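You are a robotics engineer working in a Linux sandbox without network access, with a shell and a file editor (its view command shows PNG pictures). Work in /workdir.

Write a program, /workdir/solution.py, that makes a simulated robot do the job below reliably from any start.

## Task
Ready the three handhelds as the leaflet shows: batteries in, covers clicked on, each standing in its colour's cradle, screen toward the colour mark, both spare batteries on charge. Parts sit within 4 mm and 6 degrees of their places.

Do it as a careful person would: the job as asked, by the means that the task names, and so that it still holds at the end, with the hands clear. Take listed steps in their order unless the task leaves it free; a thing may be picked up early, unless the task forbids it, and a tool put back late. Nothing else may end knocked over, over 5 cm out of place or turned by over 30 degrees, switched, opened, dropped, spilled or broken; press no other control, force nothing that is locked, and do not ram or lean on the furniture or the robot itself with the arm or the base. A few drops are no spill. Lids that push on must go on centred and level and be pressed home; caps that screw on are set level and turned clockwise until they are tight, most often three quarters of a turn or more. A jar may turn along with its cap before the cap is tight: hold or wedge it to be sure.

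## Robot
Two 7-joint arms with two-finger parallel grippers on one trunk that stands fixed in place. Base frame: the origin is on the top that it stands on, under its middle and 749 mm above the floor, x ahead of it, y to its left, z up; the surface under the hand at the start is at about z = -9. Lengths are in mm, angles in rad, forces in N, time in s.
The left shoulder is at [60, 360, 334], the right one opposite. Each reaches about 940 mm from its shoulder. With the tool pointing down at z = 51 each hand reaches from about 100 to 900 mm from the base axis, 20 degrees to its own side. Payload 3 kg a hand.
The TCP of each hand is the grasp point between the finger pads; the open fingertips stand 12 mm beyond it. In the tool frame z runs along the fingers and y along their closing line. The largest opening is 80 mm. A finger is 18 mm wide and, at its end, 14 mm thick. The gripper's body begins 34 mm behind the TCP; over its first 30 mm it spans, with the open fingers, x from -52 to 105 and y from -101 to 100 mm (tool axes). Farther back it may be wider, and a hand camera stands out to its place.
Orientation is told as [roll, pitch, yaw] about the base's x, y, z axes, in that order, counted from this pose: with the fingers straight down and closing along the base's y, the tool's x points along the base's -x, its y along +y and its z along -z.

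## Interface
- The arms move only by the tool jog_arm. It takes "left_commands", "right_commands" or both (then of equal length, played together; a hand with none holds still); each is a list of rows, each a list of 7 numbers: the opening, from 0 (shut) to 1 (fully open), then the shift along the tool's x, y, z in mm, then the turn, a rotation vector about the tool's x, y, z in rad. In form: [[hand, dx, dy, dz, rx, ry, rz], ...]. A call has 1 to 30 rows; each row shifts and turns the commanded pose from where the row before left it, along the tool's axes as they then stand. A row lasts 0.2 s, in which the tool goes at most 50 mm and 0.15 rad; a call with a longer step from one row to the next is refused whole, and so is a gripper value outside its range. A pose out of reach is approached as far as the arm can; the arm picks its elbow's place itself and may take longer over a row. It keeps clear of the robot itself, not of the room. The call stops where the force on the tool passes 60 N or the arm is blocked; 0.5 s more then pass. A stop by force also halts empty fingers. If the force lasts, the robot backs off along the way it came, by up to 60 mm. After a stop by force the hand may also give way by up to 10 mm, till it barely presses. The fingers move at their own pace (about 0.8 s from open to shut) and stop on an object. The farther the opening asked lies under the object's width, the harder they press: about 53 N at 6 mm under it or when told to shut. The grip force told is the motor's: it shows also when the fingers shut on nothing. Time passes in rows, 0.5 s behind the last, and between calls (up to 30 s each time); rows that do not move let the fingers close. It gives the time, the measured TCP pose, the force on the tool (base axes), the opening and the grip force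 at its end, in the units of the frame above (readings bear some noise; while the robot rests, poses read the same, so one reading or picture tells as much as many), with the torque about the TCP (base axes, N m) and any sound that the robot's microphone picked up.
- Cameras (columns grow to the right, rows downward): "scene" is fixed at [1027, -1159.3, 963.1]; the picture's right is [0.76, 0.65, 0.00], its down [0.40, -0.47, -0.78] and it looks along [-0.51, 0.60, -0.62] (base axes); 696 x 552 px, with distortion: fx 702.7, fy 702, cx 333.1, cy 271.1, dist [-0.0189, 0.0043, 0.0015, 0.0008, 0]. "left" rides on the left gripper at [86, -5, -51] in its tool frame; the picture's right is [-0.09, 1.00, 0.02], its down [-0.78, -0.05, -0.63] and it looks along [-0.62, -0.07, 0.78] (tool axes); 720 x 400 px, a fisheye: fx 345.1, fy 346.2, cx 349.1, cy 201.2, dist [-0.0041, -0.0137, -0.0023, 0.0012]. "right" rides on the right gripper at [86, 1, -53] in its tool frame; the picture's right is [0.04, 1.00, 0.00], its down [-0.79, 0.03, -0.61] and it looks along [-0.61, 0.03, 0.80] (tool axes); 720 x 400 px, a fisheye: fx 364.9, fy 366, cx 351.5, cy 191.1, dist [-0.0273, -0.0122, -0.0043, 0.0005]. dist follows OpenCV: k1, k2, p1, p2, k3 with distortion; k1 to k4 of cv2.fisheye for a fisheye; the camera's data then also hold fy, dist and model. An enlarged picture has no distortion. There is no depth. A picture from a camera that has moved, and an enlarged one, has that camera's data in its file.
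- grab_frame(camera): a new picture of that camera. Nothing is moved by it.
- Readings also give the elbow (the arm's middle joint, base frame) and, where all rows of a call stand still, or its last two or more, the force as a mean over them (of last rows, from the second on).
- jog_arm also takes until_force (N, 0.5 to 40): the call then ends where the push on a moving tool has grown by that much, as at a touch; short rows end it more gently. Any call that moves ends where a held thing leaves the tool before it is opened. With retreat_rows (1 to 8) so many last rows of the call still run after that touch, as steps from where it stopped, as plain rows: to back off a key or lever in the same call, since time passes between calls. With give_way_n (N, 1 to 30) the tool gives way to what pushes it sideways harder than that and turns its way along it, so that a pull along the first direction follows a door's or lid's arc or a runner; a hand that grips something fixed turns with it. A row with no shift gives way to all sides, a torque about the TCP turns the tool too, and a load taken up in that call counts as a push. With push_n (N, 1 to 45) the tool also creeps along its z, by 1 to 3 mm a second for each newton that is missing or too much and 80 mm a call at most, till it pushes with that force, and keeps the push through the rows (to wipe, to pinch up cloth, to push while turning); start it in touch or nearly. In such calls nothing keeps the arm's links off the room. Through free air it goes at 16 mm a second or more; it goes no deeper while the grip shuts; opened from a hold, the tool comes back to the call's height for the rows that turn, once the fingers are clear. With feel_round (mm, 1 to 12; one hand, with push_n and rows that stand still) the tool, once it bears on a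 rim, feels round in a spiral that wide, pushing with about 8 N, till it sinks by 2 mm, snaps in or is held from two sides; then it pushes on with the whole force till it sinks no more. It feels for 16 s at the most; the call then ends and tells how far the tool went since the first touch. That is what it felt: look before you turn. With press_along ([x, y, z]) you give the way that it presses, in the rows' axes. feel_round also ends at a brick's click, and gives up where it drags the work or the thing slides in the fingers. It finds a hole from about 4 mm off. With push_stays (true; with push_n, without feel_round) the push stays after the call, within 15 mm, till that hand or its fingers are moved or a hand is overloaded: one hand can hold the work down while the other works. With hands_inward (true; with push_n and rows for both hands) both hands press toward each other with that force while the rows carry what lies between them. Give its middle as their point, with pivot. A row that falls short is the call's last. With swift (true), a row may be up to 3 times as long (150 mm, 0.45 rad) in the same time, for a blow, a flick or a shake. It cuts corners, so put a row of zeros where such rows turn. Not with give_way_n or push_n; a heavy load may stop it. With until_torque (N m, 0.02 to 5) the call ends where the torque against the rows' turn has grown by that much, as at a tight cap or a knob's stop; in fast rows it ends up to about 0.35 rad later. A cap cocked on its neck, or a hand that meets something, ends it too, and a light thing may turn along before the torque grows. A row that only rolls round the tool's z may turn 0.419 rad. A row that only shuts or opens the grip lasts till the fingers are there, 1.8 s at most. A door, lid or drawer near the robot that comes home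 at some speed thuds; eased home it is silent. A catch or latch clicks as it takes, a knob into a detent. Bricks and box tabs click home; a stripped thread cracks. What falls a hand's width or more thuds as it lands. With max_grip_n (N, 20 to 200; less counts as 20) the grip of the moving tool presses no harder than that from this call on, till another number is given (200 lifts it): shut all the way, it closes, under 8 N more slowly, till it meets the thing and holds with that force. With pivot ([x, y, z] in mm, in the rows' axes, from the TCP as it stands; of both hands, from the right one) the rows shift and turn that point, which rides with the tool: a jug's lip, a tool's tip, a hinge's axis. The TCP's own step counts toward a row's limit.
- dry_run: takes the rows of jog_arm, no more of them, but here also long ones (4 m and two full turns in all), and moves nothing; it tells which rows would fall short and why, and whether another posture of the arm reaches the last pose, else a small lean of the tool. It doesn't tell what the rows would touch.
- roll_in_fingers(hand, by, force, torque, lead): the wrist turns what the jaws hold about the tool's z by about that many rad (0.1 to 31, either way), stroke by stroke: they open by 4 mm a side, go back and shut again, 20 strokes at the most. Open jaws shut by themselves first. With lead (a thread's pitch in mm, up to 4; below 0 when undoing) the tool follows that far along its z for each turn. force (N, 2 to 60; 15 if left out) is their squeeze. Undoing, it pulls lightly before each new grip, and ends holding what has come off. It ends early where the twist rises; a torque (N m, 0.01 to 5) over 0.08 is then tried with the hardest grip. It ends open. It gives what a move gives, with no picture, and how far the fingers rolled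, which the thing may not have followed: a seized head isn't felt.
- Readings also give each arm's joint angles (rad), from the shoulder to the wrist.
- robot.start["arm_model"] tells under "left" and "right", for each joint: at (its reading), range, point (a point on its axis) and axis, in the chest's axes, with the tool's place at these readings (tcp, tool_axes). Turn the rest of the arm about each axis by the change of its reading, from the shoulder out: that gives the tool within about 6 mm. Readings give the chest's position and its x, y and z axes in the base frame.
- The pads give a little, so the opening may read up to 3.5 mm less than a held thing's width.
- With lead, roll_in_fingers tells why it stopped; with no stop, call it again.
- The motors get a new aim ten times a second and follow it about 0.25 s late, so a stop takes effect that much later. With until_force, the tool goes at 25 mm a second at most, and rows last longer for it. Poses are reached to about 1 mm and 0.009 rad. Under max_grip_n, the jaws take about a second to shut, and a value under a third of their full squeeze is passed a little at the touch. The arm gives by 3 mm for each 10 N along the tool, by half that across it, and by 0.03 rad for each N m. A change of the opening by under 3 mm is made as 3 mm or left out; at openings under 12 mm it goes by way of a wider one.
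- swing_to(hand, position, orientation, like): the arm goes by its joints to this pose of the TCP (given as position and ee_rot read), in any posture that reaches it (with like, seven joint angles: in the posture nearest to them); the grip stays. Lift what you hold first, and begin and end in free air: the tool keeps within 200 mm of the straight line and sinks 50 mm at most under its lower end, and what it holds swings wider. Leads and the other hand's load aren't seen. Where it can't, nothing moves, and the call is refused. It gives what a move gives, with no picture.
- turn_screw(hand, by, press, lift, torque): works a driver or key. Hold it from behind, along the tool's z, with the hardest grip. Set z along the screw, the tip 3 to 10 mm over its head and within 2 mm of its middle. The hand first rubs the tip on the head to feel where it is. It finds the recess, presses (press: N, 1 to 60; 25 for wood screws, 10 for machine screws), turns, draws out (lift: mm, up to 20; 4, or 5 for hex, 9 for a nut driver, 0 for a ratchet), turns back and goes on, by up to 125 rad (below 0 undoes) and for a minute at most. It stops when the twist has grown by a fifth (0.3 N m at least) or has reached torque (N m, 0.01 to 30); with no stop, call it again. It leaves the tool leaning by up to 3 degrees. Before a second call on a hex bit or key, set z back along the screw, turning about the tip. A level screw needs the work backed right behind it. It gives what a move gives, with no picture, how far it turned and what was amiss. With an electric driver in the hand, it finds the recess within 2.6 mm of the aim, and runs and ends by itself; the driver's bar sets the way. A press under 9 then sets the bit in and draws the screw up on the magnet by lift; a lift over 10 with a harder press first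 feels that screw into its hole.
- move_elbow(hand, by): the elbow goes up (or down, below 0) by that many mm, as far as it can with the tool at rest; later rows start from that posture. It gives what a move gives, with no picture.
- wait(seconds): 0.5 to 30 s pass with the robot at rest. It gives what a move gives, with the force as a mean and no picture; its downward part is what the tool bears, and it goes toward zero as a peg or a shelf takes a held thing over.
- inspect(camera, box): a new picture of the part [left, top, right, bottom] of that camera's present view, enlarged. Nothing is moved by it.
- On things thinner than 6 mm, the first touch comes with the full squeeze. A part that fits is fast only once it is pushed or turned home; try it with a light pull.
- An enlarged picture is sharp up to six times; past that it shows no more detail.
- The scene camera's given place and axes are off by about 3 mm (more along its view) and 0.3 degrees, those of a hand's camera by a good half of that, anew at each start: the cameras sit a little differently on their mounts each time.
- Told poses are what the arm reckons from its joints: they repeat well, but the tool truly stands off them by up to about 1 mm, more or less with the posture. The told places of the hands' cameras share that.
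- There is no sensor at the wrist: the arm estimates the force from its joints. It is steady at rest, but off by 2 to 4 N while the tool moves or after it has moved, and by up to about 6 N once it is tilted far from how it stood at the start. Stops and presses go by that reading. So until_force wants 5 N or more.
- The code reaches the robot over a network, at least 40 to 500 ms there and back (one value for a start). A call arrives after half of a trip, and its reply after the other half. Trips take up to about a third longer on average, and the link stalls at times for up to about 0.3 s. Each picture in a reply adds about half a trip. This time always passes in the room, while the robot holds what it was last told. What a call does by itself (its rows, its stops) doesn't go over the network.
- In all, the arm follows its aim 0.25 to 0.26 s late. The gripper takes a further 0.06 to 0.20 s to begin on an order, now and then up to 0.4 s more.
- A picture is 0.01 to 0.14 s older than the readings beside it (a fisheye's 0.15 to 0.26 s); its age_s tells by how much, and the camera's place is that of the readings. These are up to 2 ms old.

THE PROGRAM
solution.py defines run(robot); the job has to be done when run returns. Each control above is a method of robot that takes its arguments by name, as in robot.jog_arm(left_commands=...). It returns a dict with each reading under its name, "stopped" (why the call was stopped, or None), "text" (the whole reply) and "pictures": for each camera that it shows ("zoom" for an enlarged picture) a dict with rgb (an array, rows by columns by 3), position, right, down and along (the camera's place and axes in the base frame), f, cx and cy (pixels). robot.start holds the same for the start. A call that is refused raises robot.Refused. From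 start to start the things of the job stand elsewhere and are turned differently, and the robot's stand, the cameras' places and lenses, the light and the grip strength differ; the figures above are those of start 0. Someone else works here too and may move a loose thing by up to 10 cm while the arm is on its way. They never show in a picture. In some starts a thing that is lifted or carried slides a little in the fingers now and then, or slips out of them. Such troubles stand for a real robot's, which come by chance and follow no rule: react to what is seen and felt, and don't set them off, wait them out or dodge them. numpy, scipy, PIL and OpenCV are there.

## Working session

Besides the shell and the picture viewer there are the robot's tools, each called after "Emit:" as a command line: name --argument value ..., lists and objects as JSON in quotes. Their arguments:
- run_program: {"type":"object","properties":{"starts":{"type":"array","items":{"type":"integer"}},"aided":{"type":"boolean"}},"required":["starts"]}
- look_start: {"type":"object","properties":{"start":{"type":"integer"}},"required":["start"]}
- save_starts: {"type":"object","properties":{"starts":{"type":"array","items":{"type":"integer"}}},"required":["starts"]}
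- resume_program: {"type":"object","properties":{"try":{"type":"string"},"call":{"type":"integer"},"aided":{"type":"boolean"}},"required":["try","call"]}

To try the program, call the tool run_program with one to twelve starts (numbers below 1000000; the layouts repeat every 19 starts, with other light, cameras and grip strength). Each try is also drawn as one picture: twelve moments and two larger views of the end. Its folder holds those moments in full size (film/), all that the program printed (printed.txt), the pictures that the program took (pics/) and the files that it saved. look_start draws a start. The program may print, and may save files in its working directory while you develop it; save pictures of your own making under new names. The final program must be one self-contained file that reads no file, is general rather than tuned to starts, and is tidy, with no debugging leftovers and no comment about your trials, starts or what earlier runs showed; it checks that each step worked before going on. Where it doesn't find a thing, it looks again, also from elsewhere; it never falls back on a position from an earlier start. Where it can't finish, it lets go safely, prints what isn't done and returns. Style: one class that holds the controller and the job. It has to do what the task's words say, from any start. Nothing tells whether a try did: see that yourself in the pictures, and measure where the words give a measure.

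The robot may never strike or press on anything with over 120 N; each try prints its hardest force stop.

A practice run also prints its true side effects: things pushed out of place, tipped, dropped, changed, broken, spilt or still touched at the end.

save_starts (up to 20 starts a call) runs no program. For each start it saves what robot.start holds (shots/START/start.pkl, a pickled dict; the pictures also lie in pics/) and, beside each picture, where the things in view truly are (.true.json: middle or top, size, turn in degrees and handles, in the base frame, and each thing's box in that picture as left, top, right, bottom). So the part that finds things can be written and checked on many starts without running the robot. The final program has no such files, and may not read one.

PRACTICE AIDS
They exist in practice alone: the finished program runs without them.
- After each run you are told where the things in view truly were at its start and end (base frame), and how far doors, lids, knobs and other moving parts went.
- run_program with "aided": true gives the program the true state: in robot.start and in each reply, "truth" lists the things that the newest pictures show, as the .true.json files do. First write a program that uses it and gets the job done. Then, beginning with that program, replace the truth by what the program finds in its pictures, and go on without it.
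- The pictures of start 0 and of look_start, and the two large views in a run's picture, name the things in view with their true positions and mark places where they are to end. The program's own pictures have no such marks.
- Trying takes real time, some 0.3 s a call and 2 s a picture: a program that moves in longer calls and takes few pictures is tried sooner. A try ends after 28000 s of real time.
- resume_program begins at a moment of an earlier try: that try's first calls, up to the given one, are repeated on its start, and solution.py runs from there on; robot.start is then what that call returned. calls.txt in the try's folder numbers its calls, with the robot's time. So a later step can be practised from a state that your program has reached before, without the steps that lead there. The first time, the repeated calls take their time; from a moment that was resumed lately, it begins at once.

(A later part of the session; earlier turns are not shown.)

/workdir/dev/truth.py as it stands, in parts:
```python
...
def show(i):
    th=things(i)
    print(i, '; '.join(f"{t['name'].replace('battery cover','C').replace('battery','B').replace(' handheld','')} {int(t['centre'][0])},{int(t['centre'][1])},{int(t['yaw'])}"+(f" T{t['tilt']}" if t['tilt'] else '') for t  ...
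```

```bash
cd /workdir && cat src/a_head.py src/b_robot_const.py src/c_shapes.py src/d_geom.py
```

```text
"""Readies three handhelds: batteries in, covers on, into their cradles, spares on charge.

Lengths are in mm, angles in rad, forces in N. A pose is a 4 x 4 matrix in the base frame.
"""
import itertools
from types import SimpleNamespace

import cv2
import numpy as np
from scipy.sparse.csgraph import dijkstra
from scipy.spatial.transform import Rotation

# ---------------------------------------------------------------- the robot's shape

SIDE = {"left": -1.0, "right": 1.0}  # the left arm is the right one's mirror image
OTHER = {"left": "right", "right": "left"}
UPPER_ARM = np.array([82.5, 0.0, 316.0])
FOREARM = np.array([-82.5, 0.0, 384.0])
WRIST = np.array([-88.0, 0.0, 207.0])
FULL_OPENING = 80.0

# Balls (x, y, z, radius) that cover the right arm, in the frames after joints 1 to 6.
LINK_BALLS = [
    np.array(balls, float) for balls in (
        [(0, 0, -260, 78), (0, 0, -200, 64), (0, 0, -150, 60), (0, -30, -80, 60), (0, -70, 0, 60), (0, 0, 0, 60),
         (0, 70, 0, 60)],
        [(0, 30, 80, 60), (0, 0, 160, 60), (0, 0, 230, 60)],
        [(-50, 25, -45, 58), (0, 55, 0, 56), (0, -55, 0, 56)],
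        [(-50, -25, 45, 58), (-82, 0, 95, 60), (-82, 0, 160, 60)],
        [(0, 45, -175, 48), (0, 80, -120, 36), (0, 90, -65, 38), (0, 72, 0, 58), (0, 0, 0, 54)],
        [(-88, 0, -35, 50), (-88, 0, 15, 50), (-88, 0, 70, 48)])]
COLUMN, UPPER, LOWER = slice(0, 7), slice(0, 10), slice(17, None)  # ranges of these balls
PALM_BALLS = np.array(
    [(x, y, -42, 8) for x in (-11, 11) for y in np.linspace(-93, 93, 13)]
    + [(0, y, -75, 31) for y in np.linspace(-72, 72, 6)]
    + [(-48, y, z, 4) for y in (-12, 12) for z in (-52, -81)]
    + [(-15, -60, -115, 35), (0, 75, -105, 25), (62, 0, -72, 14)], float)
FINGER_BALLS = np.array(  # y counts from the pad's face
    [(x, y, z, 2) for x in (-7, 0, 7) for y in (2, 12) for z in (10, 2)]
    + [(0, 8, -6, 9), (0, 13, -16, 9), (0, 17, -26, 10)], float)

# ---------------------------------------------------------------- the things' shapes

COLOURS = {
    "table": (128, 128, 128), "grey": (120, 124, 132), "white": (195, 195, 195), "dark": (52, 53, 57),
    "hole": (70, 72, 75), "green": (40, 105, 60), "gold": (185, 140, 35),
    "red": (155, 48, 40), "yellow": (185, 150, 30), "blue": (40, 72, 155)}
HUES = {"red": (-40, 26), "yellow": (26, 75), "gold": (20, 75), "green": (95, 180), "blue": (190, 270)}
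TONE_AXES = np.array([(0.25, 0.25, 0.25), (0.71, -0.71, 0), (0.41, 0.41, -0.82)], np.float32).T

# A shape is a list of boxes: colour, x from and to, y from and to, z from and to, edge rounding.
# All things share one scale, which is measured. A part's x runs from its gold end or its foot,
# and its z points up as it lies. A handheld's origin is under the middle of its bay.
# The dock's x runs from the colour marks to the back, and its origin is under the middle cradle.
BATTERY_SEAT, COVER_SEAT, DOCK_TOP = 12.0, 14.3, 39.5
CRADLES, SLOTS = (90.4, 0.0, -90.4), (-165.8, -226.2)
CRADLE_DEPTH, SLOT_DEPTH = 28.0, 34.0
SHAPES = {
    "handheld": [
        ("body", -66.1, -29.2, -28, 28, 0.1, 22, 1.6), ("body", 29.2, 89.2, -28, 28, 0.1, 22, 1.6),
        ("dark", -29.2, 29.2, -28, 28, 0.1, 12, 0.6), ("dark", 48, 88.2, -22, 22, 22, 27.5, 1.4),
        *(("dark", *x, *y, 12, 22, 0.6) for x in ((-29.2, -12.2), (12.2, 29.2)) for y in ((-28, -18.9), (18.9, 28))),
        ("gold", -27.9, -19, -17.2, 17.2, 12, 12.1, 0), ("dark", -36, 80, -23, 23, 0, 0.1, 0)],
    "battery": [
        ("green", -18.4, 28, -18, 18, 0, 12, 1.3), ("gold", -28, -18.4, -18, 18, 0, 12, 1.3),
        ("white", -13.1, 23.1, -15.1, 15.1, 12, 12.05, 0), ("white", -13.1, 23.1, -15.1, 15.1, -0.05, 0, 0)],
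    "cover": [
        ("dark", -36, 36, -25, 25, 7.7, 13.7, 0.85),
        *(("dark", -11, 11, *y, 0, 7.7, 0.85) for y in ((-24.8, -19.5), (19.5, 24.8)))],
    "dock": [
        ("grey", -35.2, 35.2, -263, 136, 0, DOCK_TOP, 0),
        *(("hole", -12, 12, y - 29, y + 29, DOCK_TOP, DOCK_TOP + 0.05, 0) for y in CRADLES),
        *(("hole", -6.8, 6.8, y - 18.9, y + 18.9, DOCK_TOP, DOCK_TOP + 0.05, 0) for y in SLOTS)],
    "marks": [("body", -32.15, -17.2, -28, 28, DOCK_TOP, DOCK_TOP + 0.05, 0), ("body", -35.25, -35.2, -28, 28, 12, 33.7, 0)],
    "fingertips": [  # wide open, in the tool's frame; the stretch between the pads is masked when they are fitted
        ("dark", -8.8, 8.8, -48.5, 48.5, -5, 10, 0),
        *(("grey", -8.8, 8.8, *y, -5, 10, 0) for y in ((-54, -48.5), (48.5, 54)))],
}


# ---------------------------------------------------------------- geometry

def turn(axis, angle):
    """Rotation matrices about axis 0, 1 or 2 for an angle or an array of angles."""
    angle = np.asarray(angle, float)
    i, j = (axis + 1) % 3, (axis + 2) % 3
    matrix = np.zeros(angle.shape + (3, 3))
    matrix[..., axis, axis] = 1.0
    matrix[..., i, i] = matrix[..., j, j] = np.cos(angle)
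    matrix[..., j, i] = np.sin(angle)
    matrix[..., i, j] = -matrix[..., j, i]
    return matrix


def frame(position=(0.0, 0.0, 0.0), rotation=None):
    pose = np.eye(4)
    pose[:3, 3] = position
    if rotation is not None:
        pose[:3, :3] = rotation
    return pose


def inverse(pose):
    return frame(-pose[:3, :3].T @ pose[:3, 3], pose[:3, :3].T)


def carry(pose, points):
    return np.asarray(points, float) @ pose[:3, :3].T + pose[:3, 3]


def raised(pose, height):
    return frame((0.0, 0.0, height)) @ pose


def rotvec(matrix):
    return Rotation.from_matrix(matrix).as_rotvec()


def spin(vector):
    return Rotation.from_rotvec(vector).as_matrix()


def unit(vectors):
    return vectors / (np.linalg.norm(vectors, axis=-1, keepdims=True) + 1e-12)


def gap(first, second):
    """Distance and angle between two poses."""
    return (np.linalg.norm(first[:3, 3] - second[:3, 3]),
            np.linalg.norm(rotvec(first[:3, :3].T @ second[:3, :3])))


def block(pose, low, high):
    """An obstacle: the pose of a box's middle and its half sizes."""
    low, high = np.array(low, float), np.array(high, float)
    return pose @ frame((low + high) / 2), (high - low) / 2


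def clearance(centres, radii, blocks):
    """The least distance from each set of balls (..., n, 3) to any of the blocks."""
    least = np.full(centres.shape[:-2], 1e3)
    for pose, half in blocks:
        outside = np.abs((centres - pose[:3, 3]) @ pose[:3, :3]) - half
        distance = np.linalg.norm(np.maximum(outside, 0), axis=-1) + np.minimum(outside.max(-1), 0)
        least = np.minimum(least, (distance - radii).min(-1))
    return least


def ball_gap(first, first_radii, second, second_radii):
    """The least distance between two sets of balls."""
    square = ((first ** 2).sum(-1)[..., :, None] + (second ** 2).sum(-1)[..., None, :]
              - 2 * first @ np.swapaxes(second, -1, -2))
    return (np.sqrt(np.maximum(square, 0)) - first_radii[:, None] - second_radii).min((-1, -2))


DOWN = np.diag([-1.0, 1.0, -1.0])  # the tool's axes at zero roll, pitch and yaw
STAND = [  # the robot's feet, their plates and the mast between them
    *(block(frame((60, y, 0)), (-150, -88, 0), (-30, 88, 105)) for y in (-360, 360)),
    *(block(frame((60, y, 0)), (-168, -100, -20), (97, 100, 0)) for y in (-360, 360)),
    *(block(frame((60, y, 0), turn(2, a)), (-78, -32, 0), (78, 32, 70))
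      for y in (-360, 360) for a in np.arange(4) * np.pi / 4),
    *(block(frame(rotation=turn(2, a)), (-56, -24, -20), (56, 24, 75)) for a in np.arange(4) * np.pi / 4),
    block(frame(), (-105, -32, 70), (68, 32, 132)),
    block(frame((0, 0, 120), turn(1, -0.2)), (-24, -24, 0), (24, 24, 900))]


# ---------------------------------------------------------------- arm kinematics

def link_frames(hand, joints):
    """Rotation and origin of the frame after each joint; the last one is the tool's."""
    side, joints = SIDE[hand], np.asarray(joints, float)
    rotation = np.eye(3)
    origin = np.broadcast_to(np.array([60.0, -360.0 * side, 334.0]), joints.shape[:-1] + (3,))
    frames = []
    for index, reach in enumerate((None, None, UPPER_ARM, None, FOREARM, None, WRIST)):
        angle = joints[..., index]
        turned = rotation @ (turn(1, angle) if index % 2 else turn(2, side * angle))
        if reach is not None:
            origin = origin + (turned if index == 2 else rotation) @ reach
        rotation = turned
        frames.append((rotation, origin))
    return frames


def solve_arm(hand, pose, limits):
    """All postures within the limits that reach a tool pose, sampled along the last joint."""
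    side = SIDE[hand]
    q7 = np.tile(np.linspace(*limits[6], 144), 4)
    bend, flip = np.repeat([1, 1, -1, -1], 144), np.repeat([1, -1, 1, -1], 144)
    sixth = pose[:3, :3] @ turn(2, -side * q7)
    span = pose[:3, 3] - sixth @ WRIST - (60.0, -360.0 * side, 334.0)
    upper, fore = np.linalg.norm(UPPER_ARM), np.linalg.norm(FOREARM)
    crook = np.arctan2(UPPER_ARM[0], UPPER_ARM[2]) - np.arctan2(FOREARM[0], FOREARM[2])
    with np.errstate(invalid="ignore"):
        q4 = crook + np.arccos(((span ** 2).sum(1) - upper ** 2 - fore ** 2) / (2 * upper * fore))
        in_fourth = turn(1, -q4) @ UPPER_ARM + FOREARM
        in_sixth = np.einsum("nij,ni->nj", sixth, span)
        q6 = (bend * np.arccos(in_fourth[:, 2] / np.hypot(in_sixth[:, 0], in_sixth[:, 2]))
              - np.arctan2(in_sixth[:, 0], in_sixth[:, 2]))
    q6 = (q6 + np.pi) % (2 * np.pi) - np.pi
    in_fifth = np.einsum("nij,nj->ni", turn(1, q6), in_sixth)
    q5 = -np.arctan2(-in_fifth[:, 1], -in_fifth[:, 0])
    third = sixth @ turn(1, -q6) @ turn(2, -q5) @ turn(1, -q4)
    q1 = np.arctan2(flip * third[:, 1, 2], flip * third[:, 0, 2])
    q2 = flip * np.arccos(np.clip(third[:, 2, 2], -1, 1))
    q3 = np.arctan2(flip * third[:, 2, 1], -flip * third[:, 2, 0])
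    joints = np.stack([side * q1, q2, side * q3, q4, side * q5, q6, q7], 1)
    return joints[((joints >= limits[:, 0]) & (joints <= limits[:, 1])).all(1)]
```

```bash
cd /workdir && cat src/e_vision.py
```

```text
# ---------------------------------------------------------------- pictures

def shape_of(kind, colour=None, y=0.0, z=0.0):
    return [(colour if name == "body" else name, *(np.array(sizes) + (0, 0, y, y, z, z, 0)))
            for name, *sizes in SHAPES[kind]]


def new_thing(kind, colour=None, scale=1.0):
    """A thing of the job. While a hand holds it, in_hand is its pose in that tool's frame."""
    return SimpleNamespace(kind=kind, colour=colour, shape=shape_of(kind, colour), scale=scale, pose=None,
                           hand=None, in_hand=None, done=False)


def bounds(thing):
    boxes = np.array([box[1:7] for box in thing.shape]) * thing.scale
    return boxes[:, 0::2].min(0), boxes[:, 1::2].max(0)


def camera_pose(lens):
    return frame(lens["position"], Rotation.from_matrix(np.c_[lens["right"], lens["down"], lens["along"]]).as_matrix())


def project(lens, camera, points):
    """The pixels of points for a lens at a pose. Points outside its field go far off the picture."""
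    x, y, z = np.moveaxis(carry(inverse(camera), points), -1, 0)
    radius = np.hypot(x, y) + 1e-9
    angle = np.arctan2(radius, z)
    k = lens.get("dist", np.zeros(5))
    if lens.get("model") == "fisheye":
        stretch = angle * (1 + sum(k[i] * angle ** (2 * i + 2) for i in range(4))) / radius
        a, b = x * stretch, y * stretch
    else:
        x, y = x / np.maximum(z, 1e-3), y / np.maximum(z, 1e-3)
        square = x * x + y * y
        stretch = 1 + k[0] * square + k[1] * square ** 2 + k[4] * square ** 3
        a = x * stretch + 2 * k[2] * x * y + k[3] * (square + 2 * x * x)
        b = y * stretch + 2 * k[3] * x * y + k[2] * (square + 2 * y * y)
    pixels = np.stack([lens["f"] * a + lens["cx"], lens.get("fy", lens["f"]) * b + lens["cy"]], -1)
    return np.where((angle < 1.05)[..., None], pixels, -1e4)


def sample(image, pixels):
    """An image's values at pixels of shape (rows, columns, 2); NaN outside it."""
    pixels = pixels.astype(np.float32)
    return cv2.remap(image, pixels[..., 0], pixels[..., 1], cv2.INTER_LINEAR, borderValue=(np.nan,) * 4)


def tone(rgb):
    """Brightness and two colour components on a log scale, where a change of light is a mere shift."""
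    return np.log(np.asarray(rgb, np.float32) + 8) @ TONE_AXES


def entry(low, high, eye, ways):
    """Where rays from an eye enter boxes, as multiples of the rays' vectors; infinity for a miss."""
    ways = np.where(np.abs(ways) < 1e-9, 1e-9, ways)[:, None]
    near, far = (low - eye) / ways, (high - eye) / ways
    enter, leave = np.minimum(near, far).max(2), np.maximum(near, far).min(2)
    return np.where((enter <= leave) & (enter > 0), enter, np.inf)


def hidden(eye, points, blocks):
    """Which points lie behind one of the blocks."""
    behind = np.zeros(len(points), bool)
    for pose, half in blocks:
        local = inverse(pose)
        behind |= entry(-half, half, carry(local, eye), (points - eye) @ pose[:3, :3])[:, 0] < 1
    return behind


def outline(shape, eye, spacing):
    """Points on the edges where an eye sees the colour change, in the shape's own frame and size.

    Gives the points, their edges' directions, the way outward, and the boxes seen inside and
    outside of them (-1 for the background).
    """
    sizes = np.array([box[1:] for box in shape])
    low, high, rounding = sizes[:, 0:6:2], sizes[:, 1:6:2], sizes[:, 6]
    points, alongs, corners, owners = [], [], [], []
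    for owner, axis, first, second in itertools.product(range(len(shape)), range(3), (-1, 1), (-1, 1)):
        corner = np.roll((0, first, second), axis)
        anchor = np.where(corner > 0, high[owner], low[owner])
        length = high[owner, axis] - low[owner, axis] - 2 * rounding[owner] - 2
        if ((eye - anchor) * corner > 0).sum() == 1 and length > 1:
            count = int(np.ceil(length / spacing))
            along = np.eye(3)[axis]
            points.append(anchor + np.outer(rounding[owner] + 1 + (np.arange(count) + 0.5) * length / count, along))
            alongs, corners, owners = alongs + [along] * count, corners + [corner] * count, owners + [owner] * count
    points, alongs, corners, owners = np.vstack(points), np.array(alongs), np.array(corners), np.array(owners)
    outward = unit(np.cross(alongs, points - eye))
    outward *= np.sign((outward * corners).sum(1))[:, None]
    seen = []
    for offset in (-0.8, 0.5, 1.6):
        depths = entry(low, high, eye, points + offset * outward - eye)
        seen.append(np.where(np.isfinite(depths.min(1)), depths.argmin(1), -1))
    colours = np.array([box[0] for box in shape] + ["table"])
    keep = (seen[0] == owners) & (colours[seen[1]] != colours[owners]) & (colours[seen[1]] == colours[seen[2]])
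    points = points + rounding[owners, None] * (outward - corners)
    return points[keep], alongs[keep], outward[keep], owners[keep], seen[1][keep]


def find_edges(view, thing, reach, blocks=()):
    """Looks, within reach mm of a thing's expected edges, for the colour steps that belong there."""
    eye = view.camera[:3, 3]
    local, along, outward, inner, outer = outline(thing.shape, carry(inverse(thing.pose), eye) / thing.scale, 1.5)
    tones = tone([COLOURS[box[0]] for box in thing.shape] + [COLOURS["table"]])
    expected = tones[inner] - tones[outer]
    points = carry(thing.pose, local * thing.scale)
    pixels, ahead, beside = (project(view.lens, view.camera, points + way @ thing.pose[:3, :3].T)
                             for way in (0 * along, along, outward))
    normals = unit(ahead - pixels) @ ((0, 1), (-1, 0))
    density = ((beside - pixels) * normals).sum(1)  # pixels for a mm
    normals, density = normals * np.sign(density)[:, None], np.abs(density)
    keep = ((pixels > 6) & (pixels < np.array(view.rgb.shape[1::-1]) - 7)).all(1)
    keep &= ~hidden(eye, points, blocks) & (np.linalg.norm(expected, axis=1) > 0.2)
    edges = SimpleNamespace(view=view, local=local[keep], normals=normals[keep], density=density[keep],
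                            pixels=pixels[keep], found=np.zeros(keep.sum(), bool), owners=inner[keep])
    if not keep.any():
        return edges
    span = int(np.clip(reach * np.median(edges.density), 2, 90))
    offsets = np.arange(-span - 5, span + 6)
    profiles = sample(view.rgb, edges.pixels[:, None] + offsets[:, None] * edges.normals[:, None])
    levels, way = tone(profiles), unit(expected[keep])[:, None]
    steps = (levels[:, 2:-8] + levels[:, 3:-7] - levels[:, 7:-3] - levels[:, 8:-2]) / 2
    match = (steps * way).sum(2)
    match = np.nan_to_num(match - 0.4 * np.linalg.norm(steps - match[..., None] * way, axis=2))
    match /= np.linalg.norm(expected[keep], axis=1)[:, None]
    best = (np.tanh(1.5 * match) * (1 - 0.3 * np.abs(offsets[5:-5]) / span)).argmax(1)
    rows = np.arange(len(best))
    window = np.nan_to_num(profiles[rows[:, None], best[:, None] + np.arange(1, 10)])
    slopes = (np.diff(window, axis=1) * unit(window[:, -2] - window[:, 1])[:, None]).sum(2)
    slopes = np.maximum(slopes - 0.4 * slopes.max(1, keepdims=True), 0) + 1e-6
    shift = offsets[best + 5] + slopes @ (np.arange(8) - 3.5) / slopes.sum(1)
    edges.pixels = edges.pixels + shift[:, None] * edges.normals
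    edges.found = match[rows, best] > 0.22
    return edges


def edge_errors(edges, pose, scale):
    """How far, in mm, the edges found lie from those of a thing at this pose and of this size."""
    pixels = project(edges.view.lens, edges.view.camera, carry(pose, edges.local * scale))
    return ((pixels - edges.pixels) * edges.normals).sum(1) / edges.density


def settle(errors, start, spreads, tolerance, rounds=4):
    """Robust least squares by Gauss-Newton steps. Each unknown is held to zero by its spread; 0 fixes it."""
    values, spreads = np.array(start, float), np.array(spreads, float)
    free = np.flatnonzero(spreads)
    for _ in range(rounds):
        now = errors(values)
        slopes = np.array([(errors(values + 1e-3 * spreads * (np.arange(len(values)) == i)) - now) * 1e3 for i in free])
        weights = 1 / (1 + (now / tolerance) ** 2) ** 2 / (4 * tolerance ** 2)
        step = np.linalg.solve(slopes * weights @ slopes.T + np.eye(len(free)),
                               slopes @ (weights * now) + values[free] / spreads[free])
        values[free] -= step * spreads[free]
    return values


def fit(thing, views, spreads, reaches, blocks=()):
    """A copy of a thing, moved so that its edges lie on those in the views.

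    spreads tells how far it may be off: along and about its own axes, and in size. The copy's
    support is the share of the expected edges that are there, and extent their length in mm.
    """
    fitted, values = SimpleNamespace(**vars(thing)), np.zeros(7)

    def placed(values):
        return thing.pose @ frame(values[:3], spin(values[3:6])), thing.scale * (1 + values[6])

    def errors(values):
        return np.concatenate([edge_errors(edges, *placed(values))[edges.found] for edges in fitted.edges])

    for reach in reaches:
        fitted.edges = [find_edges(view, fitted, reach, [*blocks, *view.blocks]) for view in views]
        pixel = 1 / np.median(np.concatenate([edges.density for edges in fitted.edges] + [[1.0]]))
        values = settle(errors, values, spreads, max(0.4 * reach, 0.6 * pixel))
        fitted.pose, fitted.scale = placed(values)
    expected = sum(len(edges.found) for edges in fitted.edges)
    close = (np.abs(errors(values)) < max(0.7, 1.2 * pixel)).sum()
    fitted.support, fitted.extent = close / max(expected, 1), 1.5 * close
    return fitted


def colour_maps(view, corner, counts, height, cell):
    """A view laid on a level grid: for each colour, how much each cell looks like it."""
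    cells = np.moveaxis(np.indices(counts), 0, -1) * cell + corner
    points = np.dstack([cells, np.full(counts, height)])
    rgb = sample(view.rgb, project(view.lens, view.camera, points))
    unseen = np.isnan(rgb[..., 0]) | hidden(view.camera[:3, 3], points.reshape(-1, 3), view.blocks).reshape(counts)
    hue, saturation, value = cv2.split(cv2.cvtColor(np.nan_to_num(rgb) / view.grey, cv2.COLOR_RGB2HSV))
    vivid = np.clip((saturation * value / (value + 0.1) - 0.2) / 0.12, 0, 1)
    maps = {name: vivid * ((hue - low) % 360 < high - low) for name, (low, high) in HUES.items()}
    maps["dark"] = (1 - vivid) * np.clip((0.74 - value) / 0.24, 0, 1)
    maps["hole"] = (1 - vivid) * np.clip((0.9 - value) / 0.3, 0, 1)
    maps["table"] = maps["grey"] = maps["white"] = 1 - vivid - maps["dark"]
    return {name: np.where(unseen, np.float32(0.3), likeness) for name, likeness in maps.items()}


def top_points(thing, rest):
    """Points on and closely around a thing that rests at a pose, grouped by the colour seen from above."""
    sizes = np.array([box[1:7] for box in thing.shape]) * thing.scale
    corners = carry(rest, list(itertools.product(*zip(*bounds(thing)))))
    grid = np.array(list(itertools.product(*(np.arange(corners[:, i].min() - 13, corners[:, i].max() + 14, 2.0)
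                                             for i in (0, 1)), [0.0])))
    eye = carry(inverse(rest), (0, 0, 1e5))
    depths = entry(sizes[:, 0::2], sizes[:, 1::2], eye, carry(inverse(rest), grid) - eye)
    hit = np.isfinite(depths.min(1))
    grid[:, 2] = np.where(hit, 1e5 * (1 - depths.min(1)), corners[:, 2].mean())
    colours = np.where(hit, np.array([box[0] for box in thing.shape])[depths.argmin(1)], "table")
    beside = np.maximum(corners.min(0) - grid, grid - corners.max(0))[:, :2].max(1)
    groups = {name: grid[(colours == name) & (hit | (beside > 4))] for name in sorted(set(colours))}
    return {name: np.random.default_rng(0).permutation(points)[:36] for name, points in groups.items()}


def spot(thing, view, rest, middle, radius, most):
    """Likely poses of a thing within a square of the table, best first, judged by colours alone."""
    cell, eye, groups = 2.0, view.camera[:3, 3], top_points(thing, rest)
    if thing.kind == "handheld":
        groups.pop("gold", None)  # the bay's wall may hide it
    key = next(name for name in (thing.colour, "green", "yellow", "dark") if name in groups)
    centre = groups[key].mean(0)
    border = radius + max(np.abs(points[:, :2] - centre[:2]).max() for points in groups.values()) + 40
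    corner, count = np.array(middle[:2]) - border, int(2 * border / cell)
    maps = colour_maps(view, corner, (count, count), centre[2], cell)
    spread = int(np.linalg.norm(groups[key][:, :2] - centre[:2], axis=1).mean() * 2.5 / cell) | 1
    nearby = cv2.blur((maps[key] > 0.5).astype(np.float32), (spread, spread))[::2, ::2]
    seeds = np.argwhere(nearby > (0.6 if key == "dark" else 0.06)) * 2 * cell + corner
    seeds = seeds[(np.abs(seeds - middle[:2]) < radius).all(1)].astype(np.float32)
    yaws = np.linspace(0, 2 * np.pi, 120 if thing.kind == "dock" else 36, endpoint=False)
    scores = np.ones((len(yaws), len(seeds)))
    for row, yaw in enumerate(yaws):
        alive = np.arange(len(seeds))
        for name, points in reversed(groups.items()):
            offsets = ((points - centre) @ turn(2, yaw).T)[:, :2]
            stretch = ((centre[2] - eye[2]) / (points[:, 2] - eye[2]))[:, None]
            index = (((seeds[alive, None] + offsets - eye[:2]) * stretch + eye[:2] - corner) / cell + 0.5).astype(int)
            scores[row, alive] *= maps[name].take(index[..., 0] * count + index[..., 1], mode="clip").mean(1)
            alive = alive[scores[row, alive] > 0.5 ** len(groups)]
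    best, poses = scores.max(0, initial=0) ** (1 / len(groups)), []
    while len(poses) < most and best.max(initial=0) > (0.75 if key == "dark" else 0.5):
        seed = best.argmax()
        poses.append(frame((*seeds[seed], 0), turn(2, yaws[scores[:, seed].argmax()])) @ frame((*-centre[:2], 0)) @ rest)
        best[np.linalg.norm(seeds - seeds[seed], axis=1) < 25] = 0
    return poses


def new_view(picture, camera, blocks=()):
    """A picture with its camera's pose, the blocks that hide parts of it, and the colour of its grey."""
    rgb = cv2.GaussianBlur(picture["rgb"].astype(np.float32), (0, 0), 0.7)
    pixels = rgb[::4, ::4].reshape(-1, 3)
    pixels = pixels[(pixels.min(1) > 0.65 * pixels.max(1)) & (pixels.sum(1) > 0.6 * np.median(pixels.sum(1)))]
    return SimpleNamespace(lens=picture, camera=camera, rgb=rgb, blocks=list(blocks), grey=np.median(pixels, axis=0))
```

```bash
cd /workdir && cat src/f_arm.py; cat dev/build.sh dev/xhelp.py dev/dv.py dev/truth.py dev/tdet.py
```

```text
class Setback(Exception):
    """A step didn't work; it may be tried again after a fresh look."""


class HandheldJob:
    """The controller of both arms, and the job that they do."""

    def __init__(self, robot):
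        self.robot = robot
        self.reading = dict(robot.start)
        self.lenses = robot.start["pictures"]
        self.limits = {hand: np.array(robot.start["arm_model"][hand]["range"]) for hand in SIDE}
        self.aim = {hand: self.tool(hand) for hand in SIDE}
        self.opening = {hand: FULL_OPENING for hand in SIDE}
        self.mount = {hand: inverse(self.tool(hand)) @ camera_pose(self.lenses[hand]) for hand in SIDE}
        self.mount_error = {camera: np.eye(4) for camera in self.lenses}
        self.table = -5.0  # refined by touch
        self.scale = 1.0  # of the parts, refined by the cameras
        self.dock = None
        self.parts = []
        self.furniture = []
        self.random = np.random.default_rng(0)

    # ------------------------------------------------------------ moving the arms

    def call(self, control, **arguments):
        reply = getattr(self.robot, control)(**arguments)
        self.reading.update(reply)
        return reply

    def tool(self, hand):
        rotation = Rotation.from_euler("xyz", self.reading[hand + "_ee_rot"]).as_matrix() @ DOWN
        return frame(self.reading[hand + "_position"], rotation)

    def joints(self, hand):
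        return np.array(self.reading[hand + "_joint angles"])

    def force(self, hand):
        return np.array(self.reading[hand + "_force"])

    def held(self, hand):
        return next((part for part in self.parts if part.hand == hand), None)

    def glide(self, hand, *targets, step=25.0, rest=0, **options):
        """Moves the commanded pose along straight lines. Returns why it was stopped, or None."""
        rows, poses = [], [self.aim[hand]]
        for target in targets:
            begin = poses[-1]
            distance, angle = gap(begin, target)
            count = int(max(1, np.ceil(distance / step), np.ceil(angle / 0.12)))
            twist = rotvec(begin[:3, :3].T @ target[:3, :3])
            for share in np.arange(1, count + 1) / count:
                poses.append(frame(begin[:3, 3] + share * (target[:3, 3] - begin[:3, 3]),
                                   begin[:3, :3] @ spin(share * twist)))
        poses += [poses[-1]] * rest
        for before, after in zip(poses, poses[1:]):
            change = inverse(before) @ after
            rows.append([self.opening[hand] / FULL_OPENING, *change[:3, 3].tolist(), *rotvec(change[:3, :3]).tolist()])
        for first in range(0, len(rows), 30):
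            stopped = self.call("jog_arm", **{hand + "_commands": rows[first:first + 30]}, **options)["stopped"]
            if stopped:
                self.aim[hand] = self.point_reached(hand, poses[first:first + 31])
                return stopped
        self.aim[hand] = poses[-1]
        return None

    def point_reached(self, hand, poses):
        """The commanded pose after a stop: the point of the path that is nearest to the tool."""
        here, nearest = self.tool(hand)[:3, 3], []
        for before, after in zip(poses, poses[1:]):
            way = after[:3, 3] - before[:3, 3]
            share = np.clip((here - before[:3, 3]) @ way / (way @ way + 1e-9), 0, 1)
            nearest.append(frame(before[:3, 3] + share * way, (after if share > 0.5 else before)[:3, :3]))
        return min(nearest, key=lambda pose: np.linalg.norm(pose[:3, 3] - here))

    def grip(self, hand, opening, **options):
        self.opening[hand] = float(np.clip(opening, 0, FULL_OPENING))
        self.glide(hand, self.aim[hand], **options)
        return self.reading[hand + "_opening"]

    def swing(self, hand, goal):
        """Takes the arm to a posture on a way that is clear of the room and of the robot."""
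        barred = []
        for _ in range(5):
            way = self.find_way(hand, goal, barred)
            try:
                for leg in zip(way, way[1:]):
                    self.swing_leg(hand, *leg)
                return
            except self.robot.Refused as refusal:
                print("   refused", refusal, np.round(leg, 2).tolist())  # DEV
                barred.append(leg)
        raise Setback(f"the {hand} arm refuses the way")

    def swing_leg(self, hand, begin, end):
        rotations, places = link_frames(hand, np.linspace(begin, end, 13))[-1]
        straying = np.linalg.norm(places - np.linspace(places[0], places[-1], 13), axis=1).max()
        if straying > 150 or places[:, 2].min() < min(places[0, 2], places[-1, 2]) - 35:
            self.swing_leg(hand, begin, (begin + end) / 2)
            self.swing_leg(hand, (begin + end) / 2, end)
            return
        orientation = Rotation.from_matrix(rotations[-1] @ DOWN).as_euler("xyz")
        reply = self.call("swing_to", hand=hand, position=places[-1].tolist(), orientation=orientation.tolist(),
                          like=end.tolist())
        self.aim[hand] = frame(places[-1], rotations[-1])
        if np.abs(self.joints(hand) - end).max() > 0.1: print("   posture off", np.round(end, 2), np.round(self.joints(hand), 2))  # DEV
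        if reply["stopped"] or gap(self.aim[hand], self.tool(hand))[0] > 8:
            self.aim[hand] = self.tool(hand)
            raise Setback(f"the {hand} arm was stopped on its way: {reply['stopped']}")

    def park(self, hand):
        """Folds the arm up high over its own foot."""
        folded = np.array([(swivel, -0.9, 0.0, 2.1, 0.0, 1.94, -0.3) for swivel in (0.0, 0.4, -0.4, 0.8, -0.8)])
        posture = folded[np.minimum(self.travel_gap(hand, folded), 40).argmax()]
        if np.abs(self.joints(hand) - posture)[1:6].max() > 0.2:
            self.swing(hand, posture)

    # ------------------------------------------------------------ keeping clear

    def obstacles(self, *ignored):
        """The room as blocks, with the parts that lie or stand in it."""
        blocks = [block(frame(), (-2e3, -2e3, -500), (2e3, 2e3, self.table)), *STAND, *self.furniture]
        for thing in [self.dock] * (self.dock is not None) + self.parts:
            if thing.hand is None and thing.pose is not None and not any(thing is other for other in ignored):
                blocks.append(block(thing.pose, *bounds(thing)))
        return blocks

    def tool_balls(self, hand, opening, load=None):
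        """Balls that cover the hand, in the tool's frame, with the part that it holds."""
        fingers = FINGER_BALLS + (0, opening / 2, 0, 0)
        balls = [fingers, fingers * (1, -1, 1, 1), PALM_BALLS * (1, SIDE[hand], 1, 1),
                 [(*carry(self.mount[hand], (0, 0, -12)), 21)]]
        if load is not None:
            low, high = bounds(load)
            grid = itertools.product(*(np.linspace(a, b, 2 + int((b - a) / 30)) for a, b in zip(low, high)))
            balls.append(np.pad(carry(load.in_hand, list(grid)), ((0, 0), (0, 1))))
        return np.vstack(balls)

    def body_balls(self, hand, joints, tool_balls):
        """Centres and radii of the balls of the arm and of the hand, for any number of postures."""
        sets = [balls * (1, SIDE[hand], 1, 1) for balls in LINK_BALLS] + [tool_balls]
        centres = [balls[:, :3] @ np.swapaxes(rotation, -1, -2) + origin[..., None, :]
                   for balls, (rotation, origin) in zip(sets, link_frames(hand, joints))]
        return np.concatenate(centres[:-1], -2), np.vstack(sets[:-1])[:, 3], centres[-1], tool_balls[:, 3]

    def arm_gap(self, hand, joints, tool_balls, blocks):
        """How far the links stay from the room, and the wrist and the hand from the arm's own column."""
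        arm, arm_radii, tool, tool_radii = self.body_balls(hand, joints, tool_balls)
        return np.minimum.reduce([
            clearance(arm[..., 7:, :], arm_radii[7:], blocks),
            ball_gap(arm[..., UPPER, :], arm_radii[UPPER], tool, tool_radii),
            ball_gap(arm[..., COLUMN, :], arm_radii[COLUMN], arm[..., LOWER, :], arm_radii[LOWER]) + 10])

    def travel_gap(self, hand, joints):
        """How far the whole arm with its load stays from everything, the other arm included."""
        other, blocks = OTHER[hand], self.obstacles()
        tool_balls = self.tool_balls(hand, self.reading[hand + "_opening"], self.held(hand))
        arm, arm_radii, tool, tool_radii = self.body_balls(hand, joints, tool_balls)
        far = self.body_balls(other, self.joints(other), np.array([[0, 0, -50, 115.0]]))
        return np.minimum.reduce([
            self.arm_gap(hand, joints, tool_balls, blocks), clearance(tool, tool_radii, blocks),
            ball_gap(np.concatenate([arm, tool], -2), np.r_[arm_radii, tool_radii],
                     np.vstack([far[0], far[2]]), np.r_[far[1], far[3]]) - 20])

    def find_way(self, hand, goal, barred):
        """The shortest chain of postures to the goal whose legs, straight in the joints, are clear."""
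        begin, limits = self.joints(hand), self.limits[hand]
        nodes = [begin, goal]
        for posture, height in itertools.product((begin, goal), (60, 150, 280)):
            rotation, place = link_frames(hand, posture)[-1]
            above = solve_arm(hand, raised(frame(place, rotation), height), limits)
            if len(above):
                nodes.append(above[np.linalg.norm(above - posture, axis=1).argmin()])
        between = begin + self.random.random((60, 1)) * (goal - begin) + self.random.normal(0, 0.25, (60, 7))
        between[:, 1:6] += self.random.random((60, 1)) * ((-0.3, 0, 2.2, 0, 1.24) - between[:, 1:6])
        nodes = np.vstack([nodes, np.clip(between, limits[:, 0] + 0.05, limits[:, 1] - 0.05)])
        room = self.travel_gap(hand, nodes)
        keep = (room > min(30, *room[:2])) | (np.arange(len(nodes)) < 2)
        nodes, room = nodes[keep], room[keep]
        lengths = np.linalg.norm((nodes[:, None] - nodes) * (1, 1.5, 1, 1, 0.7, 0.7, 0.3), axis=2) + 0.3
        for leg in barred:
            lengths[np.ix_(*(np.abs(nodes - end).max(1) < 0.1 for end in leg))] = np.inf
        for _ in range(300):
            costs, before = dijkstra(lengths, indices=0, return_predecessors=True)
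            if not np.isfinite(costs[1]):
                break
            chain = [1]
            while chain[0]:
                chain.insert(0, before[chain[0]])
            for a, b in zip(chain, chain[1:]):
                path = np.linspace(nodes[a], nodes[b], 6 + int(lengths[a, b] * 16))
                places = link_frames(hand, path)[-1][1]
                needed = [room[end] - 3 + 0.15 * np.linalg.norm(places - places[i], axis=1) for end, i in ((a, 0), (b, -1))]
                if (self.travel_gap(hand, path) < np.minimum(30, np.minimum(*needed))).any():
                    lengths[a, b] = lengths[b, a] = np.inf
                    break
            else:
                return nodes[chain]
        raise Setback(f"no clear way for the {hand} arm")

    def postures(self, hand, poses, tool_balls, blocks):
        """Postures at the first of a chain of tool poses from which the arm can follow it, and their costs."""
        limits, onward = self.limits[hand], None
        for pose in reversed(poses):
            joints = solve_arm(hand, pose, limits)
            margin = np.minimum(joints - limits[:, 0], limits[:, 1] - joints)
            room = self.arm_gap(hand, joints, tool_balls, blocks) if len(joints) else np.zeros(0)
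            elbow = link_frames(hand, joints)[2][1][:, 2]
            costs = (1.5 * np.exp(-margin / 0.12).sum(1) + 2.5 * np.exp(-room / 25) + np.clip(450 - elbow, 0, None) / 200
                     + 0.2 * np.abs(joints[:, [2, 4]]).sum(1) + 3 * np.clip(1.0 - joints[:, 3], 0, None))
            costs[(room < 8) | (margin.min(1) < 0.03) | (joints[:, 3] < 0.65)] = np.inf
            if onward is not None:
                jump = np.abs(joints[:, None] - onward[0]).max(2)
                costs += np.where(jump < 0.7, onward[1] + jump, np.inf).min(1)
            onward = joints[np.isfinite(costs)], costs[np.isfinite(costs)]
            if not len(onward[0]):
                break
        return onward[0], onward[1] / len(poses)

    def go(self, hand, *poses, blocks=None):
        """Swings to the first of the poses, in a posture from which the others can be reached."""
        tool_balls = self.tool_balls(hand, self.opening[hand], self.held(hand))
        joints, costs = self.postures(hand, poses, tool_balls, blocks or self.obstacles())
        if not len(joints):
            raise Setback(f"the {hand} arm can't reach")
        best = joints[(costs + 0.5 * np.linalg.norm(joints - self.joints(hand), axis=1)).argmin()]
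        self.swing(hand, best)

#!/bin/bash
# build.sh [tail.py]: development build;  build.sh final: without DEV lines
cd /workdir
if [ "$1" = final ]; then cat src/[a-z]_*.py | grep -v '# DEV$' > solution.py
else cat src/[a-z]_*.py > dev/lib.py; cat dev/lib.py $1 > solution.py; fi
python3 -m py_compile solution.py


def xlook(j, h, P, yaw, tilt, dist, rad):
    R = turn(2, np.radians(yaw)) @ turn(1, np.radians(tilt)) @ DOWN
    p = np.array(P) - R @ carry(j.mount[h], (0, 0, dist))
    T = frame(p, R)
    b = j.tool_balls(h, 80)
    if clearance(carry(T, b[:, :3]), b[:, 3], j.obstacles()) < 12:
        print('tool collides', P, yaw, tilt); return
    try:
        j.go(h, T)
    except Setback as e:
        print(e, P, yaw, tilt); return
    j.call('wait', seconds=1.0)
    return xzoom(j, h, P, rad)


def xzoom(j, h, P, rad):
    C = j.tool(h) @ j.mount[h] if h != 'scene' else camera_pose(j.lenses[h])
    u = project(j.lenses[h], C, P); w = rad * j.lenses[h]['f'] / np.linalg.norm(C[:3, 3] - P)
    H, W = j.lenses[h]['rgb'].shape[:2]
    return j.robot.inspect(camera=h, box=[int(max(0, u[0] - w)), int(max(0, u[1] - w)), int(min(W, u[0] + w)), int(min(H, u[1] + w))])
import json,glob,sys
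from lib import *
import lib
np.set_printoptions(precision=2,suppress=True,linewidth=200)
def loadview(f):
    c=json.load(open(f[:-4]+'.json'))
    c['rgb']=cv2.imread(f)[:,:,::-1]
    return new_view(c,camera_pose(c))
def draw(th,edges,im=None):
    v=edges.view
    if im is None: im=np.clip(v.rgb[:,:,::-1],0,255).astype(np.uint8).copy()
    px=project(v.lens,v.camera,carry(th.pose,edges.local*th.scale)); e=edge_errors(edges,th.pose,th.scale)
    for p,q,f,r in zip(px,edges.pixels,edges.found,e):
        cv2.circle(im,tuple(np.round(p*16).astype(int)),20,(0,255,0) if f and abs(r)<.35 else ((0,255,255) if f and abs(r)<.8 else (255,0,255)),-1,cv2.LINE_AA,4)
    return im
def sheet(ims,cols,h,out='/workdir/dev/a.png'):
    ims=[cv2.resize(i,None,fx=h/i.shape[0],fy=h/i.shape[0],interpolation=cv2.INTER_AREA) for i in ims]
    w=max(i.shape[1] for i in ims); h=max(i.shape[0] for i in ims)
    M=np.zeros(((len(ims)+cols-1)//cols*h,cols*w,3),np.uint8)
    for k,i in enumerate(ims): M[k//cols*h:k//cols*h+i.shape[0],k%cols*w:k%cols*w+i.shape[1]]=i
    cv2.imwrite(out,M)
def T2(x,y,z,a): return frame((x,y,z),turn(2,np.radians(a)))
import json,pickle,numpy as np
def things(i):
    th={}
    for c in ('scene','left','right'):
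        for t in json.load(open(f'/workdir/shots/{i}/pics/000_{c}.true.json'))['things']:
            th[(t['name'],tuple(t['centre']))]=t
    return [t for k,t in sorted(th.items())]
def start(i): return pickle.load(open(f'/workdir/shots/{i}/start.pkl','rb'))
def show(i):
    th=things(i)
    print(i, '; '.join(f"{t['name'].replace('battery cover','C').replace('battery','B').replace(' handheld','')} {int(t['centre'][0])},{int(t['centre'][1])},{int(t['yaw'])}"+(f" T{t['tilt']}" if t['tilt'] else '') for t in th), th[-1]['size'], th[-1]['foot_top_z'], start(i)['pictures']['scene']['position'])
from dv import *
from truth import *
import time
for i in range(39):
    st=start(i); th=things(i); v=new_view(st['pictures']['scene'],camera_pose(st['pictures']['scene']))
    t0=time.time()
    d=new_thing('dock'); 
    for c,y in zip(('red','yellow','blue'),CRADLES): d.shape+=shape_of('marks',c,y)
    fs=[]
    for p in spot(d,v,frame((0,0,-5)),(400,0),800,2):
        d.pose=p; fs.append(fit(d,[v],[10,10,0,0,0,.1,.05],[10,6,4,3]))
    if not fs: print(i,'NO DOCK'); continue
    D=max(fs,key=lambda f:f.extent); s=th[-1]['size'][1]/155.4
    L=[t for t in th if t['name']=='leaflet'][0]; Lp=inverse(D.pose)@T2(*L['centre'],L['yaw'])
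    cs=carry(Lp,[(k*L['size'][0]/2,-L['size'][1]/2,0) for k in (-1,1)])
    rel=carry(inverse(D.pose),[t['centre'] for t in th if t['name']!='leaflet'])
    out=f"{i} dock {D.pose[:2,3].round()} {np.degrees(np.arctan2(D.pose[1,0],D.pose[0,0])):.0f} sup {D.support:.2f} ds {D.scale-s:.3f} leaf {cs[:,:2].round().ravel()} parts {rel.min(0)[:2].round()}{rel.max(0)[:2].round()}" if i<19 else f"{i} {D.support:.2f}"
    vis=json.load(open(f'/workdir/shots/{i}/pics/000_scene.true.json'))['things']
    for kind,col,name,n in (('handheld','red','red handheld',2),('handheld','yellow','yellow handheld',2),('handheld','blue','blue handheld',2),('battery',None,'battery',8),('cover',None,'battery cover',8)):
        t=new_thing(kind,col,D.scale); tr=[x for x in vis if x['name']==name]; got=[]
        for p in spot(t,v,frame((0,0,-5)),D.pose[:3,3],750,n):
            t.pose=p; f=fit(t,[v],[6,6,0,0,0,.15,0],[7,4,3]); c=carry(f.pose,np.mean(bounds(f),0))
            e=[np.linalg.norm(c[:2]-x['centre'][:2]) for x in tr]
            if e and min(e)<20: got.append(np.argmin(e)); out+= f" low:{name[:3]}{f.support:.2f}" if f.support<.6 else ''
            elif f.support>.5: out+=f" FP:{kind[:3]}{f.support:.2f}"
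        if len(set(got))<len(tr): out+=f" miss:{kind[:3]}{len(tr)-len(set(got))}"
    print(out,f"{time.time()-t0:.0f}s")
```

View /workdir/start0/pics/000_scene.png

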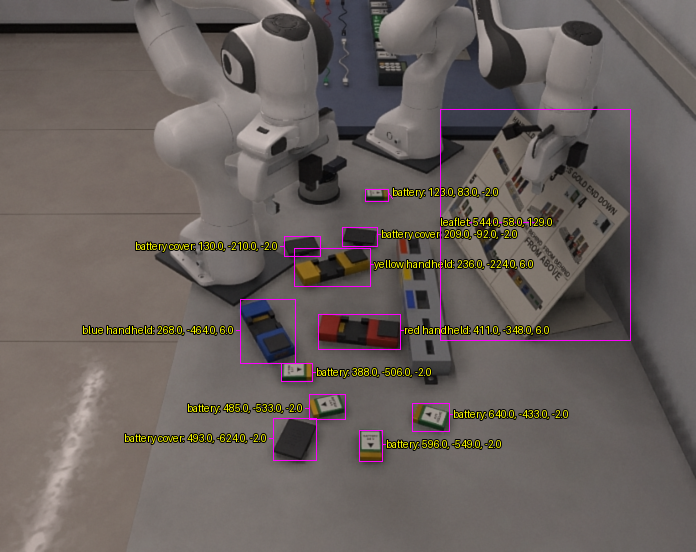

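```bash
cd /workdir && ls runs runs/006_start0/pics | head -80; cd dev; python3 -c "
from truth import *
for i in range(19): show(i)
"
```

```text
runs:
003_start16
004_start0
006_start0
007_start0
008_start0
009_start0
010_start0
011_start0
011_start5

runs/006_start0/pics:
000_left.json
000_left.png
000_right.json
000_right.png
000_scene.json
000_scene.png
003_zoom.json
003_zoom.png
007_zoom.json
007_zoom.png
011_zoom.json
011_zoom.png
014_zoom.json
014_zoom.png
018_zoom.json
018_zoom.png
021_zoom.json
021_zoom.png
025_zoom.json
025_zoom.png
029_zoom.json
029_zoom.png
032_zoom.json
032_zoom.png
037_zoom.json
037_zoom.png
041_zoom.json
041_zoom.png
045_zoom.json
045_zoom.png
049_zoom.json
049_zoom.png
0 B 123,83,132; B 388,-506,132; B 485,-533,-34; B 596,-549,39; B 640,-433,-71; C 130,-210,148; C 209,-92,-60; C 493,-624,21; blue 268,-464,-114; leaflet 544,58,-34; red 411,-348,-58; yellow 236,-224,-26 [57.0, 158.0, 28.0] [-9.0, 20.0] [ 1027.  -1159.3   963.1]
1 B 255,-102,44; B 325,-399,36; B 403,219,124; B 437,-641,16; B 454,-522,26; C 112,70,59; C 132,219,101; C 362,-522,-166; blue 248,-274,83; leaflet 629,-261,-79; red 301,-186,89; yellow 280,11,-74 [60.0, 166.0, 30.0] [-7.0, 23.0] [-661.9  524.1  821.9]
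2 B 142,-226,30; B 147,-510,-123; B 236,-494,-117; B 237,-614,-142; B 296,302,-140; C 142,99,58; C 326,111,50; C 458,-496,167; blue 197,-46,-97; leaflet 605,-30,-96; red 218,-123,83; yellow 296,-333,-6 [57.0, 157.0, 28.0] [-3.0, 25.0] [  67.4  151.  1094.9]
3 B 237,-358,173; B 296,224,1; B 302,-241,115; B 341,-98,-24; B 411,-466,66; C 200,133,38; C 399,-323,85; C 415,354,77; blue 293,31,-87; leaflet 655,71,-93; red 140,1,2; yellow 200,-140,91 [57.0, 157.0, 28.0] [-4.0, 24.0] [183.2 778.7 644.7]
4 B 87,-103,8; B 251,-211,-61; B 293,-124,178; B 297,74,173; B 506,-120,66; C 208,487,-96; C 249,662,-101; C 354,426,17; blue 265,283,-107; leaflet 597,116,-79; red 254,194,74; yellow 160,57,85 [52.0, 145.0, 26.0] [-10.0, 16.0] [ 174.5 -583.9  714.4]
5 B 262,-308,77; B 294,207,-27; B 313,-472,78; B 456,-416,154; B 511,-286,-47; C 298,315,37; C 357,-402,-14; C 420,293,-57; blue 296,-176,-100; leaflet 644,99,-93; red 128,23,-12; yellow 265,8,130 [55.0, 151.0, 27.0] [-6.0, 21.0] [ -40.4    3.9 1096.1]
6 B 82,-125,-66; B 129,472,125; B 234,-125,-31; B 312,-18,-101; B 320,-96,-140; C 85,172,134; C 237,299,153; C 308,-452,32; blue 263,60,-95; leaflet 659,35,-77; red 373,-338,24; yellow 241,200,-94 [53.0, 146.0, 26.0] [-2.0, 24.0] [ 291.6 -902.7  579.4]
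7 B 120,533,-33; B 123,121,66; B 208,693,-85; B 256,38,-176; B 393,593,39; C 153,-54,158; C 304,-142,49; C 517,49,-9; blue 255,359,-91; leaflet 611,466,-87; red 194,233,-88; yellow 257,486,-73 [58.0, 160.0, 29.0] [-3.0, 26.0] [ 98.8 974.4 816.5]
8 B 84,37,-56; B 193,76,0; B 359,-414,-79; B 397,-515,-176; B 559,-598,17; C 174,-11,136; C 505,-494,131; C 760,-361,-82; leaflet 588,30,-37; red 367,-291,122; yellow 311,-184,-28 [55.0, 151.0, 27.0] [-8.0, 19.0] [ 718.6 -912.4  792.8]
9 B 211,-186,-16; B 298,-298,47; B 302,-199,-161; B 443,-413,-28; B 473,286,-51; C 229,324,-33; C 254,411,-19; C 305,-411,160; blue 206,-103,94; leaflet 663,-32,-93; red 232,133,45; yellow 231,4,-98 [54.0, 149.0, 27.0] [0.0, 27.0] [ -7.8 746.2 753.1]
10 B 97,-44,0; B 208,-458,99; B 270,47,-139; B 309,-491,1; B 380,-687,-18; C 184,-565,132; C 420,-630,64; C 439,11,140; blue 203,-269,100; leaflet 659,-320,-100; red 290,-175,91; yellow 285,-370,82 [54.0, 148.0, 27.0] [-8.0, 19.0] [-119.8  329.3  767.8]
11 B 79,480,-121; B 300,94,-81; B 318,-124,-86; B 338,402,-161; B 532,-27,79; C 246,440,-86; C 348,-12,58; C 358,-215,-138; blue 179,66,173; leaflet 650,310,-106; red 394,584,171; yellow 246,307,172 [60.0, 166.0, 30.0] [-1.0, 29.0] [ 23.9 880.1 829.8]
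12 B 84,-223,0; B 231,-227,144; B 320,317,103; B 378,523,71; B 452,-205,73; C 170,476,168; C 330,-290,-61; C 543,-291,19; blue 305,9,-96; leaflet 682,-2,-85; red 208,226,131; yellow 294,-124,-74 [56.0, 156.0, 28.0] [-4.0, 24.0] [ 215.4 -713.   770.5]
13 B 113,-231,105; B 210,-278,-13; B 319,-339,-65; B 412,-297,-121; B 465,-376,-135; C 257,386,-155; C 300,252,174; C 365,426,-156; blue 168,206,135; leaflet 617,-102,-96; red 291,-164,-105; yellow 267,14,71 [61.0, 168.0, 30.0] [-2.0, 29.0] [128.7 811.  817.8]
14 B 106,-35,-66; B 199,490,119; B 212,-135,168; B 248,83,-42; B 286,-44,-158; C 79,564,34; C 364,643,124; C 397,-99,-40; blue 244,298,-75; leaflet 559,310,-90; red 248,383,99; yellow 54,143,121 [60.0, 165.0, 30.0] [-3.0, 27.0] [-252.6 -357.   803.7]
15 B 173,595,-107; B 348,-223,-32; B 350,391,-150; B 476,-207,149; C 236,418,-7; C 310,120,-162; C 353,-101,-179; blue 182,125,-84; leaflet 682,250,-84; red 248,15,-104; yellow 247,258,-85 [57.0, 157.0, 28.0] [-9.0, 19.0] [-28.2 888.7 720.4]
16 B -14,-216,-4; B 108,-187,-163; B 287,-135,-47; B 366,-212,-121; B 464,-234,-9; C 254,294,55; C 321,465,-171; C 394,298,-117; blue 135,-41,99; leaflet 611,66,-89; red 143,217,-89; yellow 214,83,67 [54.0, 149.0, 27.0] [0.0, 26.0] [-99.5   9.4 891.5]
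17 B 128,33,36; B 183,-333,54; B 275,-307,-75; B 392,326,-146; B 495,-204,13; C 0,180,111; C 200,501,99; C 458,-287,84; blue 267,175,-119; leaflet 614,90,-96; red 290,53,-98; yellow 209,-139,-157 [57.0, 157.0, 28.0] [-8.0, 20.0] [ -21.8    7.5 1199.3]
18 B 97,47,107; B 107,244,167; B 152,646,88; B 231,-189,138; B 301,-98,-151; C 88,-195,145; C 244,520,-62; C 386,-198,-76; blue 283,210,-77; leaflet 586,239,-92; red 244,321,142; yellow 256,85,114 [54.0, 148.0, 27.0] [-2.0, 24.0] [  24.9 -118.7 1072.8]
```

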